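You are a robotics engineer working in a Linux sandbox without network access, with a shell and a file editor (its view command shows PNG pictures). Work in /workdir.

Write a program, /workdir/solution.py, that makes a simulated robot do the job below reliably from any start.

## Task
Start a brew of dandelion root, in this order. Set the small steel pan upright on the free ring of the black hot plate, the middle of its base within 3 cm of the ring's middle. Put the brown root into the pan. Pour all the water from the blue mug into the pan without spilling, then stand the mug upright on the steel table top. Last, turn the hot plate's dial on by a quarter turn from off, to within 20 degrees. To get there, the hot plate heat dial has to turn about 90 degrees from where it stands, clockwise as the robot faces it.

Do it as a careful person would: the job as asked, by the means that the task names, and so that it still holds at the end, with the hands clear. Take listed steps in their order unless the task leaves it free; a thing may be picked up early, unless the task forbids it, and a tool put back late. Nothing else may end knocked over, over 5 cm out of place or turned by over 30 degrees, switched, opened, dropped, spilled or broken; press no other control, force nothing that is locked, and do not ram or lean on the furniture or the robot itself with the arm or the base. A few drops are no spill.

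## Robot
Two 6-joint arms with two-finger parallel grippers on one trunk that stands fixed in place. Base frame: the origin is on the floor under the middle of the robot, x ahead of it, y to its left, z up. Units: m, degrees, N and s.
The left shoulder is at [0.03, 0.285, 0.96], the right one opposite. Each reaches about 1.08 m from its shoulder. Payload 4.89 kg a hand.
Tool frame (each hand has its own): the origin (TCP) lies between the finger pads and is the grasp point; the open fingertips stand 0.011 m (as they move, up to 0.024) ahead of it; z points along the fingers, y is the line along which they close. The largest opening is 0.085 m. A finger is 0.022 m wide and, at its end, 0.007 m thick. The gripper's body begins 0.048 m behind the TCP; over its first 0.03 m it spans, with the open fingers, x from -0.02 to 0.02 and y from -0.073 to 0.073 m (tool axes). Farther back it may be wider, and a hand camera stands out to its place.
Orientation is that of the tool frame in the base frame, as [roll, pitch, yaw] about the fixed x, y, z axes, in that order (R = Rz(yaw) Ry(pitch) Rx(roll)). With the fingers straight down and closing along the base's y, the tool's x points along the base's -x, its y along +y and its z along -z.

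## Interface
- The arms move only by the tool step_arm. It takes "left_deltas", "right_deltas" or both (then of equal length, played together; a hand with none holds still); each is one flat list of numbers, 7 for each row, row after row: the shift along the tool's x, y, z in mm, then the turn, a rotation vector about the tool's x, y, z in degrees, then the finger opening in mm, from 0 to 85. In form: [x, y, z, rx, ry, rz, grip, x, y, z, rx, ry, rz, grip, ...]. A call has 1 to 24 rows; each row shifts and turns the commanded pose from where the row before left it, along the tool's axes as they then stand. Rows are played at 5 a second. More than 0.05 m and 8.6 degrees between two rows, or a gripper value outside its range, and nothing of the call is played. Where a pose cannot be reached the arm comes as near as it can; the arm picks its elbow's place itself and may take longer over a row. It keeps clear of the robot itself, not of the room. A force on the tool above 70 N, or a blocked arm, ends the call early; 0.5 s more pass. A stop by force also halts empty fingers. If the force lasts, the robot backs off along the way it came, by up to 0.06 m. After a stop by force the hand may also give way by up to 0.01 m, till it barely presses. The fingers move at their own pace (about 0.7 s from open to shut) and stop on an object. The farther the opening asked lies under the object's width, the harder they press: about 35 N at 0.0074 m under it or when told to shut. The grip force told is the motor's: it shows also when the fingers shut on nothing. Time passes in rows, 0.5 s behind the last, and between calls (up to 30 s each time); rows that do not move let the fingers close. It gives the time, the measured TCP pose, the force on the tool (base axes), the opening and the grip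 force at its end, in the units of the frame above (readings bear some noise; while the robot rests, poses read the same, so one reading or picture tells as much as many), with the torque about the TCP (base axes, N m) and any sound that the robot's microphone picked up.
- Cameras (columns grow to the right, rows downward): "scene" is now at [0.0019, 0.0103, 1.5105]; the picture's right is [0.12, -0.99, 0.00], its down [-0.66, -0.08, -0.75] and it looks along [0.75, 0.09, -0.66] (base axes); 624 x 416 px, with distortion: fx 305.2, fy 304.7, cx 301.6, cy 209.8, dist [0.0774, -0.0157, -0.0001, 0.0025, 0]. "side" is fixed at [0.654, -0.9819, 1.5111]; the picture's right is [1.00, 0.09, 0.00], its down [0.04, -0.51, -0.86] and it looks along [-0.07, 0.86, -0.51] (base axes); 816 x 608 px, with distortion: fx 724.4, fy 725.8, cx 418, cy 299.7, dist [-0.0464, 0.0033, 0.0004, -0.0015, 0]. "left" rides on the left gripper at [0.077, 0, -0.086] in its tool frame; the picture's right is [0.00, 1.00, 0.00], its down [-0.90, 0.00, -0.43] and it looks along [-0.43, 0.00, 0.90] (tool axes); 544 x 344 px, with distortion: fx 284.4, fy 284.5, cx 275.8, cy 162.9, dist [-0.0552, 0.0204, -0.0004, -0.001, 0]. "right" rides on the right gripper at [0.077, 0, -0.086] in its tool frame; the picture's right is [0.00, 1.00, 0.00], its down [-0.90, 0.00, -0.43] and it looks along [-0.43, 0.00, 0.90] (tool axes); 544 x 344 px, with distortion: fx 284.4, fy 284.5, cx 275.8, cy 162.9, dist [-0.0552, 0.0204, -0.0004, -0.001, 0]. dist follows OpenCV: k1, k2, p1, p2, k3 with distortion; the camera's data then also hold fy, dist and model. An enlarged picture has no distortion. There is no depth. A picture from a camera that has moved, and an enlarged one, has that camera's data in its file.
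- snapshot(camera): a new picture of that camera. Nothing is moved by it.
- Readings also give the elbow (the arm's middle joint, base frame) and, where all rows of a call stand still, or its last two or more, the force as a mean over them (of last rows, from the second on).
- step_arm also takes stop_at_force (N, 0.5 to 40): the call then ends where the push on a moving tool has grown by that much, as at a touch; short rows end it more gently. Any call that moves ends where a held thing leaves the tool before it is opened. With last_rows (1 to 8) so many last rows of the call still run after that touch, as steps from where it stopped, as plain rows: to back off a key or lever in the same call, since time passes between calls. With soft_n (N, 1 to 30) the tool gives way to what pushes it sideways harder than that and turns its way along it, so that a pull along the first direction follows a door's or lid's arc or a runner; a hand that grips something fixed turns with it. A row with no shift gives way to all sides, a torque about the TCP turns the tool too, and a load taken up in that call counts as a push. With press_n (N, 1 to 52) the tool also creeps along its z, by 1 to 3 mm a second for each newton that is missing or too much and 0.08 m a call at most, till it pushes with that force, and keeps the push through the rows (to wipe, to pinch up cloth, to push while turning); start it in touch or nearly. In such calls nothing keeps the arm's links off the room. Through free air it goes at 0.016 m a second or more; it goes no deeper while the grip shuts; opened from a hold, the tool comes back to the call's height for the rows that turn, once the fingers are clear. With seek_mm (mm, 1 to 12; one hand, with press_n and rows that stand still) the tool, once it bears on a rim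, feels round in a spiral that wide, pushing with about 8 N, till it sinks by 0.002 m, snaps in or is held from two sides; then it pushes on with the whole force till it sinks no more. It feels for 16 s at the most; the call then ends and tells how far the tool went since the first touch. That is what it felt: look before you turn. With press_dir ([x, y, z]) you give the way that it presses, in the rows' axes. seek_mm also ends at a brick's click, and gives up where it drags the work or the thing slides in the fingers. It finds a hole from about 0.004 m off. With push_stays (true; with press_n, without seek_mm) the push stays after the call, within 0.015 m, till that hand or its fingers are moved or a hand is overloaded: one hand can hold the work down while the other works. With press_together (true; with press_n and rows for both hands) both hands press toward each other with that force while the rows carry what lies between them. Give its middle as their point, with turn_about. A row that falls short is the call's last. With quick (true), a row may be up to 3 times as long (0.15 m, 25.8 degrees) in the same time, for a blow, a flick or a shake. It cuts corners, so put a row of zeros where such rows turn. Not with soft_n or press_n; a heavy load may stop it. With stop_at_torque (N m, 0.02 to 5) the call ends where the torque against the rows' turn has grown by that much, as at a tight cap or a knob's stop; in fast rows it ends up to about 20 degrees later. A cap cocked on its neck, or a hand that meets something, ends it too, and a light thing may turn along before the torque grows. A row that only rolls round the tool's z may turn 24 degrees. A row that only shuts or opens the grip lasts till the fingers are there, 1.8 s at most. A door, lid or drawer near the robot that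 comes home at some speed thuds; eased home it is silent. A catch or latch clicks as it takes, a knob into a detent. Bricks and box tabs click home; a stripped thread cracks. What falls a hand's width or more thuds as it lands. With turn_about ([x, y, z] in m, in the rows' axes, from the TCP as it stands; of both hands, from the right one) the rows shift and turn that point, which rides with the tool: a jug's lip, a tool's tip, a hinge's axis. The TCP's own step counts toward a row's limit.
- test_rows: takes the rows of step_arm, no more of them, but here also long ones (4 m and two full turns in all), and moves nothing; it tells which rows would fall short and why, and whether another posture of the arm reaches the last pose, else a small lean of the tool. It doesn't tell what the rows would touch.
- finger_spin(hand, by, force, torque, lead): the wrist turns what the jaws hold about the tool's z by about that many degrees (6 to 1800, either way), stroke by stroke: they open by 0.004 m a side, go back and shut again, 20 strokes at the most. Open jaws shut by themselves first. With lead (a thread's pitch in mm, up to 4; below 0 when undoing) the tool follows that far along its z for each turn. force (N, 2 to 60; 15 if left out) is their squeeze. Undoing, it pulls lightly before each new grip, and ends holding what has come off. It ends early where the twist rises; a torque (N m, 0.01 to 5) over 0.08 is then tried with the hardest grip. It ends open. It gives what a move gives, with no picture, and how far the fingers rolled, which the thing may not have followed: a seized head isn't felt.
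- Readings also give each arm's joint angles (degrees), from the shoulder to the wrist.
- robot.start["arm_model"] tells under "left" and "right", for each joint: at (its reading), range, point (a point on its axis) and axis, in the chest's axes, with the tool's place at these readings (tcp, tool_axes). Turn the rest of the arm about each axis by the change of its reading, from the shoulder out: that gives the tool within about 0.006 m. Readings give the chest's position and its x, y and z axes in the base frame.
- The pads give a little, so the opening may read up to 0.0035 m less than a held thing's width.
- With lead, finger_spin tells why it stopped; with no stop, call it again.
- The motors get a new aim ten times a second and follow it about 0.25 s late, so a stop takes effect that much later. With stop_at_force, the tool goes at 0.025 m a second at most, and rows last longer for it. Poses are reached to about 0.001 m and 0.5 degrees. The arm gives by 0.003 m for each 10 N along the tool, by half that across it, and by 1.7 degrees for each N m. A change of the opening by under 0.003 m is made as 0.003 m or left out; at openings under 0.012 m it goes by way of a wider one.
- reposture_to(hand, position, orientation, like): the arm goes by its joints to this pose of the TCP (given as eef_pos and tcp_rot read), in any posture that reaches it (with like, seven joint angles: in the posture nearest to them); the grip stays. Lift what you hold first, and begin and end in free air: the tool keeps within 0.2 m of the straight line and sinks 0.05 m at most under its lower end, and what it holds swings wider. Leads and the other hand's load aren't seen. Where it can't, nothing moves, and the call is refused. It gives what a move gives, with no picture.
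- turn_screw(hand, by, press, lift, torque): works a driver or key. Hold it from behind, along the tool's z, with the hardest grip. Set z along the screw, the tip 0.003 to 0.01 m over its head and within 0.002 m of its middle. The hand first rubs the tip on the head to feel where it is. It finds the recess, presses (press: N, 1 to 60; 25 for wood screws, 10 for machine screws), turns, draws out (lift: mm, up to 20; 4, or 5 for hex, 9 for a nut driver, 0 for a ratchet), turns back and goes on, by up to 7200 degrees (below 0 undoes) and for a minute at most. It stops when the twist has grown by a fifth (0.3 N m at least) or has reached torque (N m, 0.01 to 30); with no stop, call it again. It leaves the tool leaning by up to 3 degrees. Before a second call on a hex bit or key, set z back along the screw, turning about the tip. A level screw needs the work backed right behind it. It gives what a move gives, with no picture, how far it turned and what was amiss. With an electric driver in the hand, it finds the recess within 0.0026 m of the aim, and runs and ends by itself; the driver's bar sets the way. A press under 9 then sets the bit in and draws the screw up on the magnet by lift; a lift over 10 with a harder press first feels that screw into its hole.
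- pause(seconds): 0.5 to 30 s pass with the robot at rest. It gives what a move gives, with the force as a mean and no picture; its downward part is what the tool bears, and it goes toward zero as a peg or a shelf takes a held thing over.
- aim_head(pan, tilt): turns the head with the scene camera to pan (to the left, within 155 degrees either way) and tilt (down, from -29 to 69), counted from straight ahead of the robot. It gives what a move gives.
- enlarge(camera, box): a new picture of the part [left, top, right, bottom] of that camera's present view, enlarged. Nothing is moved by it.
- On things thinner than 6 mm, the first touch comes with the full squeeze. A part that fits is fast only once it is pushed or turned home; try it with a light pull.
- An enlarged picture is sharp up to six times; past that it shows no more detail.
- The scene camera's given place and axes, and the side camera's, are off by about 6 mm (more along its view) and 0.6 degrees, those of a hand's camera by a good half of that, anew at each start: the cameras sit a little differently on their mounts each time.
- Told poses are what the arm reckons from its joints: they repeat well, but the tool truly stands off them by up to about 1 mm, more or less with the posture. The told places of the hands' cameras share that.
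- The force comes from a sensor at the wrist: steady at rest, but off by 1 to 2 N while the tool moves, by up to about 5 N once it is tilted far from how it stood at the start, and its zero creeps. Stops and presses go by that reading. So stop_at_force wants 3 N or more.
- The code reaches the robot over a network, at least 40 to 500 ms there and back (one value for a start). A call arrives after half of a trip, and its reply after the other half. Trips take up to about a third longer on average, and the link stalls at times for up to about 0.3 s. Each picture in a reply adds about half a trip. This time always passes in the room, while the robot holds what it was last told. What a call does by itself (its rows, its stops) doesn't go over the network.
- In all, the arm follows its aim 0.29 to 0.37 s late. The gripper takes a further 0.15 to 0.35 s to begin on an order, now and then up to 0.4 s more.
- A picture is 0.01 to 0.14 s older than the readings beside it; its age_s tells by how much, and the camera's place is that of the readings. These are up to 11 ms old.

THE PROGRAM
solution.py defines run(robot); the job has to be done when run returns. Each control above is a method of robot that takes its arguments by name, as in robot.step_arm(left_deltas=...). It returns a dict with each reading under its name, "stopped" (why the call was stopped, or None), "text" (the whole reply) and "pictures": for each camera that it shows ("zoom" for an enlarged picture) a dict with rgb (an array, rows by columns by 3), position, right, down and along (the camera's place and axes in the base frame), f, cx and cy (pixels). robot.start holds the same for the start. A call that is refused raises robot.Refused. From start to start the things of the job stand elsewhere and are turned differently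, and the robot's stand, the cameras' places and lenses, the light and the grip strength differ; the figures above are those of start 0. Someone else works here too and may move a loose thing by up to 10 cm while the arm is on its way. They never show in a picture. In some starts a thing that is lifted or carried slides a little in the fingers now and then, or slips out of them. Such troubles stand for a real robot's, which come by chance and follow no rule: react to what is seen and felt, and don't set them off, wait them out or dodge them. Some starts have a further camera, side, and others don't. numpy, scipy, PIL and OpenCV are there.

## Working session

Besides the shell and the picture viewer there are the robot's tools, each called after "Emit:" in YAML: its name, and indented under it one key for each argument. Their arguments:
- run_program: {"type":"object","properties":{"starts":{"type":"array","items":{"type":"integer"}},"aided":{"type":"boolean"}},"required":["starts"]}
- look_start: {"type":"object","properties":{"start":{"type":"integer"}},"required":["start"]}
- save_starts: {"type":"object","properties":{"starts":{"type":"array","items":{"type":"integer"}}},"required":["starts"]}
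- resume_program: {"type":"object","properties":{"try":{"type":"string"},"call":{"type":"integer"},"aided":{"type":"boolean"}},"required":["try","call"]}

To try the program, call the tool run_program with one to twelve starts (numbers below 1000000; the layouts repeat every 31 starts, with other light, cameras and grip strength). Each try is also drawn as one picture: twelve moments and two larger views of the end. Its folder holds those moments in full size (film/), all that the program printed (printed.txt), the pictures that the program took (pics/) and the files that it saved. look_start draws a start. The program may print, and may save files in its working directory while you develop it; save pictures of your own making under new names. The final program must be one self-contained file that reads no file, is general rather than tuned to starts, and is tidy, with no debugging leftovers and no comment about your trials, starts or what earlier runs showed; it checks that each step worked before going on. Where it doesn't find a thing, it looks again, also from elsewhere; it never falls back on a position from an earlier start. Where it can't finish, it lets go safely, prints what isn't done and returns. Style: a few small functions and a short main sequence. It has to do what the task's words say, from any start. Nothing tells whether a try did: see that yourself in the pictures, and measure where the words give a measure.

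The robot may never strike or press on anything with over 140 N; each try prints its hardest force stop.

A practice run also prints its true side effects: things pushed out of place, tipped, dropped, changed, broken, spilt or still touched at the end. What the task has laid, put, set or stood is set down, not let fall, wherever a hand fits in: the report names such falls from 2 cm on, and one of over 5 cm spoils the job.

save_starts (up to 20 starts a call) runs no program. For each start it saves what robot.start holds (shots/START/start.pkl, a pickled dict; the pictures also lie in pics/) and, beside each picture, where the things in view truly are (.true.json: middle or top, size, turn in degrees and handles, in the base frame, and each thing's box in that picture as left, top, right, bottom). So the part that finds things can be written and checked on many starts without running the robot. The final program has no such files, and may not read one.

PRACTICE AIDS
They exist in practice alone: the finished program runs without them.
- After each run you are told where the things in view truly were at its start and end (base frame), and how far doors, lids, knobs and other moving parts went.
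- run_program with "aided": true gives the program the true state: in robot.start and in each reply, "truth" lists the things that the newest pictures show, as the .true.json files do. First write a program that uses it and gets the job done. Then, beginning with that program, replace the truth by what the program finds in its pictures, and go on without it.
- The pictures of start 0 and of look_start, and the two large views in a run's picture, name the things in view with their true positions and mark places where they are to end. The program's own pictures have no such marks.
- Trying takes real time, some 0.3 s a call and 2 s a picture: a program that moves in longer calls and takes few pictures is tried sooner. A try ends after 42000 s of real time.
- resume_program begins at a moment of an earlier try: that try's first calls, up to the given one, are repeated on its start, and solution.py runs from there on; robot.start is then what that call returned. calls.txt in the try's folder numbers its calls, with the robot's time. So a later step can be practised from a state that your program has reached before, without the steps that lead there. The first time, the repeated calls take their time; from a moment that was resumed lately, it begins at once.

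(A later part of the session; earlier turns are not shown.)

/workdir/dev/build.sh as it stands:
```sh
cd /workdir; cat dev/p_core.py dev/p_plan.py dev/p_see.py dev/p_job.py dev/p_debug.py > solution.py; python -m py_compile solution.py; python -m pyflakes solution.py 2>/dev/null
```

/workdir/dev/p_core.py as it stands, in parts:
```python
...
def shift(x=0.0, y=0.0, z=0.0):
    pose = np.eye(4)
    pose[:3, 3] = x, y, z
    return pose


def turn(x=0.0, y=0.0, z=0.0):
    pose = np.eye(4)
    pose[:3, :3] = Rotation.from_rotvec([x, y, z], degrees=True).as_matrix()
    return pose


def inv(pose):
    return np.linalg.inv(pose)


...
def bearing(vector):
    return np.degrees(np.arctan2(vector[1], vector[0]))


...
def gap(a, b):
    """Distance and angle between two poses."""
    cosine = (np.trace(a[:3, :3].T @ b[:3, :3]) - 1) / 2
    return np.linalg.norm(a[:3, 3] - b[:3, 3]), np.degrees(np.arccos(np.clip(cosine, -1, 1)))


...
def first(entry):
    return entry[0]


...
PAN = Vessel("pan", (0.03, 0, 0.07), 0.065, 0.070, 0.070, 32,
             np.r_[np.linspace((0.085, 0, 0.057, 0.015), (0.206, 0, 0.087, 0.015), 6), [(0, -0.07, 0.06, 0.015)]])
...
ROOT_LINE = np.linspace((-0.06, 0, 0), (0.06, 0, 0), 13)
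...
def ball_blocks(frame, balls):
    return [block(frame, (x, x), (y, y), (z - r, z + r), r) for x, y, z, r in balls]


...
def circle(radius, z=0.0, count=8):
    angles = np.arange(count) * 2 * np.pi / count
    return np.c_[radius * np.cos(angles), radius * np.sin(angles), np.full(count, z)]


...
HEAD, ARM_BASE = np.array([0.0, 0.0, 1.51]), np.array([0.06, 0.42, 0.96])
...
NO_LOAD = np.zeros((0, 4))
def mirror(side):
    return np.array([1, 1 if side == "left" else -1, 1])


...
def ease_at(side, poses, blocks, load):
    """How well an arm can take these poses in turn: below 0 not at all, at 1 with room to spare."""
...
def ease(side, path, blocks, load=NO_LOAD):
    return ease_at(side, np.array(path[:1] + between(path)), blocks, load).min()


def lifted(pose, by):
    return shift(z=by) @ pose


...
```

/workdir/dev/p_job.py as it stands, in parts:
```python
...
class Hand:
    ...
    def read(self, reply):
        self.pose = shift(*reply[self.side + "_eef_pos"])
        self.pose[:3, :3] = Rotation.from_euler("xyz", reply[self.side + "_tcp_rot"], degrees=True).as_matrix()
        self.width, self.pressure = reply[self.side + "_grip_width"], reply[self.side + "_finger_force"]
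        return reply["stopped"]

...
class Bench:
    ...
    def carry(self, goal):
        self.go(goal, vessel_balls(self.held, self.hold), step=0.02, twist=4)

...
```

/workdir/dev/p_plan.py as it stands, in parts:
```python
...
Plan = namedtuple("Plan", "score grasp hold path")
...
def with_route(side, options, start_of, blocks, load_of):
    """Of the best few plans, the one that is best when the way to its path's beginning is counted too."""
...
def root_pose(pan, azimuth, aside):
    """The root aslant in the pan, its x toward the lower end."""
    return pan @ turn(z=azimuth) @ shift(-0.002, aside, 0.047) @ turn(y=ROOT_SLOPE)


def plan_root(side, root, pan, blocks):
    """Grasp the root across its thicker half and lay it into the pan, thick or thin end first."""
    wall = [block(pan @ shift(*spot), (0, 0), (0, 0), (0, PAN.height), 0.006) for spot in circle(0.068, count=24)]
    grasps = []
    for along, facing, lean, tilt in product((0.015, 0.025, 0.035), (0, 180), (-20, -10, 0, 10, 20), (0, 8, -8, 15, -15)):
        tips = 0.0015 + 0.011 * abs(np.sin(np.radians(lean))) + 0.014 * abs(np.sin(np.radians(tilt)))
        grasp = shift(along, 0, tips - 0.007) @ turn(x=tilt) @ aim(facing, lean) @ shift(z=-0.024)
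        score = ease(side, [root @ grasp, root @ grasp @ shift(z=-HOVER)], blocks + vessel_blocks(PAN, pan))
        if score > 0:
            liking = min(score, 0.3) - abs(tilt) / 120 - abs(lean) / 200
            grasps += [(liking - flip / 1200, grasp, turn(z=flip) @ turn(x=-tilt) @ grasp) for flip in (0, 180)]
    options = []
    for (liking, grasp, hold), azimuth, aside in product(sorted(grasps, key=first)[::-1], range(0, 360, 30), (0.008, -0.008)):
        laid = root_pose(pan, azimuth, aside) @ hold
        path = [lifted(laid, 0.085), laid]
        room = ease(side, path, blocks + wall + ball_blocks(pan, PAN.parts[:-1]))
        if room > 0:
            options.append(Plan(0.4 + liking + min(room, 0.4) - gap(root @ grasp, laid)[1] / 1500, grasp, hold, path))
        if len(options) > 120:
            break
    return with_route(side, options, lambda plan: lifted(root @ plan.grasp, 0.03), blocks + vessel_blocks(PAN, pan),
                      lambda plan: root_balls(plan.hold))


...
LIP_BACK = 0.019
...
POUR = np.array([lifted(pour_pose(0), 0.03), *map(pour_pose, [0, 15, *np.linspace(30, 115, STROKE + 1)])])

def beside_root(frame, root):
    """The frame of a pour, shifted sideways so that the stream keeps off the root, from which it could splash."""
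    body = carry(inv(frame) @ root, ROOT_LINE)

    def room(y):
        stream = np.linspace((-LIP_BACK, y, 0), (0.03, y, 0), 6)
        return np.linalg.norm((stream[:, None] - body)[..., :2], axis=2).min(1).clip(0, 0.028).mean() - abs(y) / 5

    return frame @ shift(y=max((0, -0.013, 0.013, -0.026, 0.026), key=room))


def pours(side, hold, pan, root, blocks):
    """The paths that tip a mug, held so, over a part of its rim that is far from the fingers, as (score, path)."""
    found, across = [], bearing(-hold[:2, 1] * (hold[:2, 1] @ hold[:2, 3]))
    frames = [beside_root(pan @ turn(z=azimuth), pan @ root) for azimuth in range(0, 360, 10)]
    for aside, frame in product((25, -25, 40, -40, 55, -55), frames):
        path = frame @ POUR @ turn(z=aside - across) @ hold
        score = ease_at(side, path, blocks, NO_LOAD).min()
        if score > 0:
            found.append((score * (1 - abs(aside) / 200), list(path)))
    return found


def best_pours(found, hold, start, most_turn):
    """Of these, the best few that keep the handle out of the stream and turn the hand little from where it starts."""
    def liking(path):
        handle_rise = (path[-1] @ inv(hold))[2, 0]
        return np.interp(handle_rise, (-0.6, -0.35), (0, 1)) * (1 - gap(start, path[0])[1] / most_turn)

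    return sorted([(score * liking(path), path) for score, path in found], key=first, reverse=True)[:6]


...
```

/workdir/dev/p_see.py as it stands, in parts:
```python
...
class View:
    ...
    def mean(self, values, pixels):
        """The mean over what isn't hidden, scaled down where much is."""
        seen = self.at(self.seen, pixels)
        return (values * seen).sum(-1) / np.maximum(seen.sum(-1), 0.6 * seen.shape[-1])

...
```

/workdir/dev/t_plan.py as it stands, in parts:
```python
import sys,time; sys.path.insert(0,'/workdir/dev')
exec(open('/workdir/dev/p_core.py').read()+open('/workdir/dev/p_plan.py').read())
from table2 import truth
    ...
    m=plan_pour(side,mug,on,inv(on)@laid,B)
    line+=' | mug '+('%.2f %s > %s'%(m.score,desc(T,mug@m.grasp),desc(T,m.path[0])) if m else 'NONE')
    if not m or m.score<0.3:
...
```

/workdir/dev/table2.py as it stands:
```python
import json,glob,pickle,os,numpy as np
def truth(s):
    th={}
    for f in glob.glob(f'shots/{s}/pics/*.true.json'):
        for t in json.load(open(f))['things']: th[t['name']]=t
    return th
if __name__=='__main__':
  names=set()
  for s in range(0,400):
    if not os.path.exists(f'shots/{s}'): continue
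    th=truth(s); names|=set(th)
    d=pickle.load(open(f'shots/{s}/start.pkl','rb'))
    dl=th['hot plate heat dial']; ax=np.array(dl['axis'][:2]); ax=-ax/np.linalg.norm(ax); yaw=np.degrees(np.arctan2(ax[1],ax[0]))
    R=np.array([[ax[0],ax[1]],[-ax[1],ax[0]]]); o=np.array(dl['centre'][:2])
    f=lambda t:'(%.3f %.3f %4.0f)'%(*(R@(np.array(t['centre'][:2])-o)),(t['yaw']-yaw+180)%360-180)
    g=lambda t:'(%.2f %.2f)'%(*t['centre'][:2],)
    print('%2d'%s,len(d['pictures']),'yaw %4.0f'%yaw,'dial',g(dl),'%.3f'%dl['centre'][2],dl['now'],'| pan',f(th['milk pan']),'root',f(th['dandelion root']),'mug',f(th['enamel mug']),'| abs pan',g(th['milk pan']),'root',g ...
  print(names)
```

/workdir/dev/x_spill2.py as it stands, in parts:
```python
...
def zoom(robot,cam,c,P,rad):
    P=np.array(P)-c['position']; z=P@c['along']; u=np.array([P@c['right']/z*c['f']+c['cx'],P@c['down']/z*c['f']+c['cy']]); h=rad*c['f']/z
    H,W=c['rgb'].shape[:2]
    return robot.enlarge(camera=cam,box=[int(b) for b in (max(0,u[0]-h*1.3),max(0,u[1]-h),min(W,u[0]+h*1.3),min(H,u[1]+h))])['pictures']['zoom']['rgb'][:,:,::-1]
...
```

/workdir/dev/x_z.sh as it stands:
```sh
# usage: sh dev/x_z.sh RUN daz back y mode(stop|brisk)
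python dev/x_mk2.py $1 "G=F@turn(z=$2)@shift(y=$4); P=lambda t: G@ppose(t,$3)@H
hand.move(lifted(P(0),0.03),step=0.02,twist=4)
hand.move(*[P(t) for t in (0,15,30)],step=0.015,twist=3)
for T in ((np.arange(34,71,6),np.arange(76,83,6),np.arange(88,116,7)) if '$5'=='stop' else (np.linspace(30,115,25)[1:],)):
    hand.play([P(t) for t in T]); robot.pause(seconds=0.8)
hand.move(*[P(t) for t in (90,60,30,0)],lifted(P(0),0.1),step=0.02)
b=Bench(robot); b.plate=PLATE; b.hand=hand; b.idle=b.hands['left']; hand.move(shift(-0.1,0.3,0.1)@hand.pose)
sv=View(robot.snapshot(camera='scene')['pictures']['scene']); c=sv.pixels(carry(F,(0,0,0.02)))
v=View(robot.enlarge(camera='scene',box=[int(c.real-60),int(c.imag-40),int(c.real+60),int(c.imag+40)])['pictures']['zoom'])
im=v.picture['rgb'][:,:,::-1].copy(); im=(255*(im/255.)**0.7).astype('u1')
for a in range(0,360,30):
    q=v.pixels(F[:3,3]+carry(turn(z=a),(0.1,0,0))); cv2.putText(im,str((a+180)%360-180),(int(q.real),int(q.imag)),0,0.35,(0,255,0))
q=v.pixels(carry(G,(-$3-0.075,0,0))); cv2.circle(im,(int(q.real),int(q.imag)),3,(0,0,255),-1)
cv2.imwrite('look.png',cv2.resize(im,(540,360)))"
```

Emit:
resume_program:
  try: "079_start90"
  call: 66

```text
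start 90: the program ran to its end; ended at 178 s after 12 calls; force stops 0; side effects: spilled 11 ml or g; mug is still touched; something was spilt; picture: runs/092_start90/film.png
truly, at the start (base frame, m): milk pan middle [0.922, -0.019, 0.949], turned 180.0 degrees; hot plate top [0.865, -0.25, 0.965], turned -90.0 degrees; dandelion root middle [0.731, -0.01, 0.908], turned -90.0 degrees; enamel mug middle [0.63, 0.23, 0.94], turned -101.0 degrees; cooking table top top [0.874, 0.1, 0.9], turned -90.0 degrees; hot plate heat dial middle [0.669, -0.33, 0.937], turned to 210.0 degrees (shut 210.0, open 0.0); mini oven temperature dial middle [0.733, 0.219, 1.092], turned to -0.0 degrees (shut 0.0, open 270.0)
truly, at the end (base frame, m): milk pan middle [0.826, -0.316, 1.014], turned -118.0 degrees; dandelion root middle [0.852, -0.247, 1.01], turned -90.0 degrees; enamel mug middle [0.807, -0.008, 1.293], turned -118.0 degrees; cooking table top top [0.874, 0.1, 0.9], turned -90.0 degrees; hot plate heat dial middle [0.669, -0.33, 0.937], turned to 210.0 degrees (shut 210.0, open 0.0); mini oven temperature dial middle [0.733, 0.219, 1.092], turned to -0.0 degrees (shut 0.0, open 270.0); mini oven plug middle [1.188, 0.06, 1.12], turned -90.0 degrees; hot plate plug middle [1.188, -0.17, 1.12], turned -90.0 degrees; mini oven timer dial middle [0.733, 0.219, 0.994], turned to -0.0 degrees (shut 0.0, open 270.0)
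truly, parts that move: hot plate heat dial turns from 210 (shut) to 0 (open) degrees: 210 at the start, 210 to 210 on the way, 210 at the end; mini oven temperature dial turns from 0 (shut) to 270 (open) degrees: -0 at the start, -0 to -0 on the way, -0 at the end; kettle lid turns from 0 (shut) to 82 (open) degrees: -0 at the start, -0 to -0 on the way, -0 at the end; mini oven timer dial turns from 0 (shut) to 270 (open) degrees: -0 at the start, -0 to -0 on the way, -0 at the end
[0.04714129 0.0284983  0.06118871] [-0.03734529 -0.00620086  0.07311218]
```

```bash
cd /workdir; sh dev/x_z.sh 079_start90 0 0.005 0.008 stop
```

```text
resume at call 66
```

Emit:
resume_program:
  try: "079_start90"
  call: 66

```text
start 90: the program ran to its end; ended at 179 s after 12 calls; force stops 0; side effects: spilled 47 ml or g; mug is still touched; something was spilt; picture: runs/093_start90/film.png
truly, at the start (base frame, m): milk pan middle [0.922, -0.019, 0.949], turned 180.0 degrees; hot plate top [0.865, -0.25, 0.965], turned -90.0 degrees; dandelion root middle [0.731, -0.01, 0.908], turned -90.0 degrees; enamel mug middle [0.63, 0.23, 0.94], turned -101.0 degrees; cooking table top top [0.874, 0.1, 0.9], turned -90.0 degrees; hot plate heat dial middle [0.669, -0.33, 0.937], turned to 210.0 degrees (shut 210.0, open 0.0); mini oven temperature dial middle [0.733, 0.219, 1.092], turned to -0.0 degrees (shut 0.0, open 270.0)
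truly, at the end (base frame, m): milk pan middle [0.826, -0.316, 1.014], turned -118.0 degrees; dandelion root middle [0.857, -0.248, 1.004], turned -86.0 degrees; enamel mug middle [0.77, -0.015, 1.293], turned -118.0 degrees; cooking table top top [0.874, 0.1, 0.9], turned -90.0 degrees; hot plate heat dial middle [0.669, -0.33, 0.937], turned to 210.0 degrees (shut 210.0, open 0.0); mini oven temperature dial middle [0.733, 0.219, 1.092], turned to -0.0 degrees (shut 0.0, open 270.0); mini oven timer dial middle [0.733, 0.219, 0.994], turned to -0.0 degrees (shut 0.0, open 270.0); mini oven plug middle [1.188, 0.06, 1.12], turned -90.0 degrees
truly, parts that move: hot plate heat dial turns from 210 (shut) to 0 (open) degrees: 210 at the start, 210 to 210 on the way, 210 at the end; mini oven temperature dial turns from 0 (shut) to 270 (open) degrees: -0 at the start, -0 to -0 on the way, -0 at the end; kettle lid turns from 0 (shut) to 82 (open) degrees: -0 at the start, -0 to -0 on the way, -0 at the end; mini oven timer dial turns from 0 (shut) to 270 (open) degrees: -0 at the start, -0 to -0 on the way, -0 at the end
[0.04714129 0.0284983  0.06118871] [-0.03734529 -0.00620086  0.07311218]
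```

```bash
cd /workdir; python -c "
import cv2,numpy as np
cv2.imwrite('/tmp/m.png',np.hstack([cv2.imread('runs/%s_start90/look.png'%r) for r in ('092','093')]))"
```

```text
(no output)
```

View /tmp/m.png

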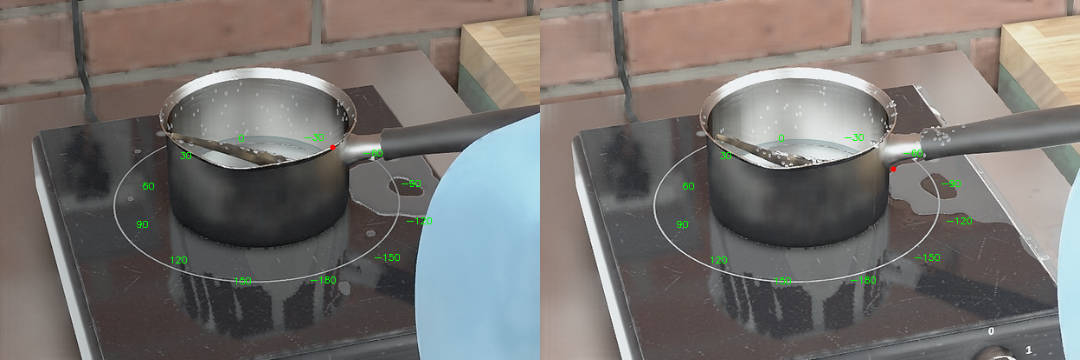

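```bash
cd /workdir; python -c "
import cv2,numpy as np,glob
ims=[]
for r in ('092','093'):
    im=cv2.imread(sorted(glob.glob('runs/%s_start90/pics/*zoom.png'%r))[-1]); h,w=im.shape[:2]
    ims.append(cv2.resize(im[int(h*.15):int(h*.55),int(w*.26):int(w*.7)],(600,364),interpolation=cv2.INTER_CUBIC))
cv2.imwrite('/tmp/m.png',np.hstack(ims))"
```

```text
(no output)
```

View /tmp/m.png

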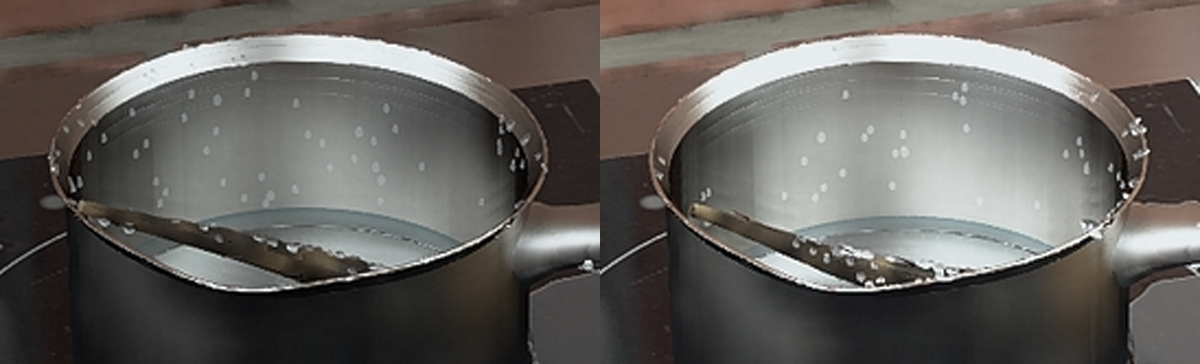

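```bash
cd /workdir; ls -la runs/092_start90/film | awk '{print $5,$9}' | tr '\n' ' '; python -c "
import cv2,glob
print([cv2.imread(f).shape for f in sorted(glob.glob('runs/092_start90/film/*'))][:14])"; cat runs/092_start90/calls.txt | tail -14 | tr '\n' ';'
```

```text
  4096 . 4096 .. 312404 00_150s.png 312404 01_150s.png 290674 02_160s.png 290674 03_160s.png 290674 04_160s.png 296912 05_168s.png 296912 06_168s.png 318706 07_177s.png 318706 08_177s.png 318706 09_177s.png 318420 10_178s.png 318420 11_178s.png [(400, 640, 3), (400, 640, 3), (400, 640, 3), (400, 640, 3), (400, 640, 3), (400, 640, 3), (400, 640, 3), (400, 640, 3), (400, 640, 3), (400, 640, 3), (400, 640, 3), (400, 640, 3)]
65 150.4 s snapshot;66 152.6 s step_arm;67 153.8 s step_arm;68 157.3 s step_arm;69 159.7 s step_arm;70 161.3 s pause;71 163.6 s step_arm;72 165.2 s pause;73 166.9 s step_arm;74 168.5 s pause;75 174.2 s step_arm;76 177.0 s step_arm;77 177.3 s snapshot;78 177.8 s enlarge;
```

```bash
cd /workdir; python - <<'E'
s=open('dev/p_plan.py').read()
s=s.replace("shift(-0.002, aside, 0.047)","shift(-0.002 - 12 * aside ** 2, aside, 0.047)")
old=s[s.index('    options = []\n    for (liking, grasp, hold), azimuth'):s.index('    return with_route(side, options, lambda plan: lifted(root @ plan.grasp')]
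new='''    outward = carry(turn(z=bearing(pan[:3, 3] - ARM_BASE * mirror(side)) + 10 * mirror(side)[1]), (1, 0, 0))
    lies = [root_pose(pan, *lie) for lie in product(range(0, 360, 20), (0.022, -0.022, 0.012, -0.012))]
    options = []
    for (liking, grasp, hold), lie in product(sorted(grasps, key=first)[::-1], lies):
        beyond = (lie[:3, 1] @ outward) * (lie[:3, 1] @ (lie - pan)[:3, 3])  # the water will fall on the near side
        path = [lifted(lie @ hold, 0.085), lie @ hold]
        room = ease(side, path, blocks + wall + ball_blocks(pan, PAN.parts[:-1])) if beyond >= 0 else 0
        if room > 0:
            twist = gap(root @ grasp, path[1])[1]
            options.append(Plan(0.3 + liking + min(room, 0.3) + 25 * beyond - twist / 1500, grasp, hold, path))
        if len(options) > 120:
            break
'''
s=s.replace(old,new)
s=s.replace('"""Grasp the root across its thicker half and lay it into the pan, thick or thin end first."""','"""Grasp the root across its thicker half and lay it along the far side of the pan, thick or thin end first."""')
s=s.replace("stream = np.linspace((-LIP_BACK, y, 0), (0.03, y, 0), 6)","stream = np.linspace((-LIP_BACK, y, 0), (0.05, y, 0), 8)").replace(".clip(0, 0.028).mean() - abs(y) / 5",".clip(0, 0.04).mean() - abs(y) / 5").replace("(0, -0.013, 0.013, -0.026, 0.026)","(0, -0.012, 0.012, -0.023, 0.023)")
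open('dev/p_plan.py','w').write(s)
s=open('dev/t_plan.py').read()
s=s.replace("    line+=' | mug '","""    if m:
        M=m.path[-1]@inv(m.hold); lip=carry(M,circle(.043,.08,360)); lip=lip[lip[:,2].argmin()]; F=shift(*lip)@turn(z=bearing(M[:3,2])); R=inv(F)@laid; B_=carry(R,ROOT_LINE)
        line+=' off %.0f flip %d pour az %.0f clear %.0f'%((inv(laid)@on)[1,3]*1000,r.hold[0,3]<0,bearing(M[:3,2]),1000*min(np.hypot(B_[:,0]-x,B_[:,1]).min() for x in np.linspace(0.008,0.06,6)))
    line+=' | mug '""")
open('dev/t_plan.py','w').write(s)
E
(python dev/t_plan.py $(seq 0 15) > /tmp/a.txt & python dev/t_plan.py $(seq 16 30) > /tmp/b.txt; wait); cat /tmp/a.txt /tmp/b.txt | sed 's/ pan.*| root//; s/| mug \(....\).* \([0-9]*s\)/\1 \2/'
```

```text
 0 1.08 az  81 ln-20 at 0.015 > az  75 ln 13 off -22 flip 0 pour az 115 clear 33 0.72 3s
 1 1.12 az -90 ln  0 at -0.035 > az-100 ln-33 off -22 flip 1 pour az 130 clear 28 0.74 3s
 2 1.10 az  74 ln-20 at 0.015 > az  95 ln 13 off -22 flip 0 pour az -95 clear 43 0.63 3s
 3 1.11 az  58 ln  0 at -0.035 > az 120 ln-33 off 22 flip 1 pour az -100 clear 33 0.61 4s
 4 1.13 az-104 ln  0 at -0.035 > az -80 ln-33 off -22 flip 1 pour az 140 clear 33 0.63 3s
 5 1.16 az  75 ln  0 tl -8 at -0.025 > az 115 ln-33 off 22 flip 1 pour az 125 clear 43 0.73 3s
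 6 1.12 az -82 ln 20 at 0.015 > az -80 ln-13 off -22 flip 0 pour az 120 clear 40 0.72 3s
 7 1.24 az  18 ln  0 at -0.015 > az 100 ln-33 off 22 flip 1 pour az -110 clear 37 0.67 3s
 8 1.11 az  85 ln  0 at -0.035 > az 115 ln-33 off 22 flip 1 pour az 125 clear 43 0.54 3s
 9 1.03 az  90 ln  0 at -0.035 > az-100 ln-33 off -22 flip 1 pour az 130 clear 28 0.74 3s
10 1.09 az  45 ln-20 at 0.015 > az  75 ln 13 off -22 flip 0 pour az 125 clear 28 0.65 3s
11 1.12 az  91 ln 20 at 0.015 > az 100 ln-13 off 22 flip 0 pour az 120 clear 40 0.72 3s
12 1.06 az -95 ln  0 tl 15 at -0.035 > az-105 ln-33 off -22 flip 1 pour az 135 clear 24 0.65 2s
13 1.12 az  80 ln 20 at 0.015 > az 100 ln-13 off 22 flip 0 pour az 120 clear 40 0.72 3s
14 1.11 az-125 ln-20 at 0.015 > az-100 ln 13 off 22 flip 0 pour az -85 clear 5 0.77 4s
15 1.10 az -49 ln-20 at 0.015 > az -65 ln 13 off 22 flip 0 pour az 135 clear 40 0.68 3s
16 0.95 az-114 ln-10 tl  8 at 0.015 > az -60 ln 23 off 22 flip 0 pour az -100 clear 33 0.62 2s
17 1.08 az  95 ln-20 at 0.015 > az  75 ln 13 off -22 flip 0 pour az 125 clear 28 0.65 3s
18 1.12 az  85 ln  0 at -0.035 > az 120 ln-33 off 22 flip 1 pour az -100 clear 33 0.50 3s
19 1.10 az -34 ln 20 at 0.015 > az -80 ln-13 off -22 flip 0 pour az -110 clear 37 0.63 3s
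20 1.10 az 123 ln-20 at 0.015 > az  95 ln 13 off -22 flip 0 pour az 125 clear 37 0.52 3s
21 1.09 az-100 ln 20 tl  8 at 0.015 > az -80 ln-13 off -22 flip 0 pour az -110 clear 37 0.63 4s
22 1.11 az 126 ln  0 at -0.035 > az 115 ln-33 off 22 flip 1 pour az 125 clear 43 0.72 3s
23 1.25 az -51 ln  0 at -0.015 > az-100 ln-33 off -22 flip 1 pour az 130 clear 28 0.74 2s
24 1.12 az 105 ln 20 at 0.015 > az 100 ln-13 off 22 flip 0 pour az -110 clear 37 0.72 3s
25 1.26 az 120 ln  0 at -0.015 > az 115 ln-33 off 22 flip 1 pour az -95 clear 37 0.63 2s
26 1.10 az -74 ln 20 tl  8 at 0.015 > az -80 ln-13 off -22 flip 0 pour az 140 clear 33 0.73 2s
27 1.09 az -88 ln-20 at 0.015 > az-120 ln 13 off 22 flip 0 pour az 155 clear 28 0.72 3s
28 1.11 az  90 ln-20 at 0.015 > az  80 ln 13 off -22 flip 0 pour az -110 clear 43 0.63 3s
29 1.08 az   1 ln 20 at -0.035 > az  80 ln-13 off 22 flip 1 pour az -5 clear 14 0.53 5s
30 1.10 az -86 ln  0 at -0.035 > az-105 ln-33 off -22 flip 1 pour az -95 clear 38 0.63 3s
```

```bash
cd /workdir; python - <<'E'
s=open('dev/p_plan.py').read()
old=s[s.index('def beside_root'):s.index('def best_pours')]
new='''def beside_root(frame, root):
    """The frame of a pour, shifted sideways to keep the stream off the root, which would splash it out; with a score."""
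    body = carry(inv(frame) @ root, ROOT_LINE)[:, :2]

    def score(y):
        stream = np.linspace((-0.01, y), (0.045, y), 8)
        room = np.linalg.norm(stream[:, None] - body, axis=2).min()
        return np.interp(room, (0.008, 0.035), (0.45, 1)) - abs(y)

    y = max((0, -0.012, 0.012, -0.023, 0.023), key=score)
    return score(y), frame @ shift(y=y)


def pours(side, hold, pan, root, blocks):
    """The paths that tip a mug, held so, over a part of its rim that is far from the fingers, as (score, path)."""
    found, across = [], bearing(-hold[:2, 1] * (hold[:2, 1] @ hold[:2, 3]))
    frames = [beside_root(pan @ turn(z=azimuth), pan @ root) for azimuth in range(0, 360, 10)]
    for aside, (liking, frame) in product((25, -25, 40, -40, 55, -55), frames):
        path = frame @ POUR @ turn(z=aside - across) @ hold
        score = ease_at(side, path, blocks, NO_LOAD).min()
        if score > 0:
            found.append((score * liking * (1 - abs(aside) / 200), list(path)))
    return found


'''
s=s.replace(old,new)
open('dev/p_plan.py','w').write(s)
E
(python dev/t_plan.py $(seq 0 15) > /tmp/a.txt & python dev/t_plan.py $(seq 16 30) > /tmp/b.txt; wait); cat /tmp/a.txt /tmp/b.txt | sed 's/ pan.*pour az//; s/| mug \(....\).* \([0-9]*s\)/\1/' | tr '\n' ';'; grep -c STAGE /tmp/a.txt /tmp/b.txt; grep "^14\|^29" /tmp/a.txt /tmp/b.txt
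```

```text
 0 115 clear 33 0.69; 1 120 clear 33 0.66; 2 -95 clear 43 0.63; 3 -100 clear 33 0.57; 4 140 clear 33 0.63; 5 125 clear 43 0.72; 6 120 clear 40 0.71; 7 -110 clear 37 0.65; 8 125 clear 43 0.53; 9 120 clear 33 0.66;10 125 clear 28 0.65;11 120 clear 40 0.72;12 -95 clear 38 0.65;13 120 clear 40 0.72;14 25 clear 38 0.69;15 135 clear 40 0.66;16 -100 clear 33 0.58;17 125 clear 28 0.64;18 -100 clear 33 0.50;19 -110 clear 37 0.63;20 125 clear 37 0.51;21 -110 clear 37 0.63;22 125 clear 43 0.72;23 110 clear 37 0.69;24 -110 clear 37 0.70;25 -95 clear 37 0.63;26 120 clear 40 0.71;27 135 clear 37 0.69;28 -110 clear 43 0.63;29 85 clear 28 0.58;30 -95 clear 38 0.63;/tmp/a.txt:0
/tmp/b.txt:0
/tmp/a.txt:14 pan 0.77 at 126 ln 10 ->-120 | root 1.11 az-125 ln-20 at 0.015 > az-100 ln 13 off 22 flip 0 pour az 25 clear 38 | mug 0.69 az  77 ln 28 > az 105 ln 28 tl -7 6s
/tmp/b.txt:29 pan 0.77 at 126 ln 10 ->-120 | root 1.08 az   1 ln 20 at -0.035 > az  80 ln-13 off 22 flip 1 pour az 85 clear 28 | mug 0.58 az  -5 ln 38 > az  80 ln 38 tl  7 6s
```

```bash
cd /workdir; sh dev/build.sh
```

```text
(no output)
```

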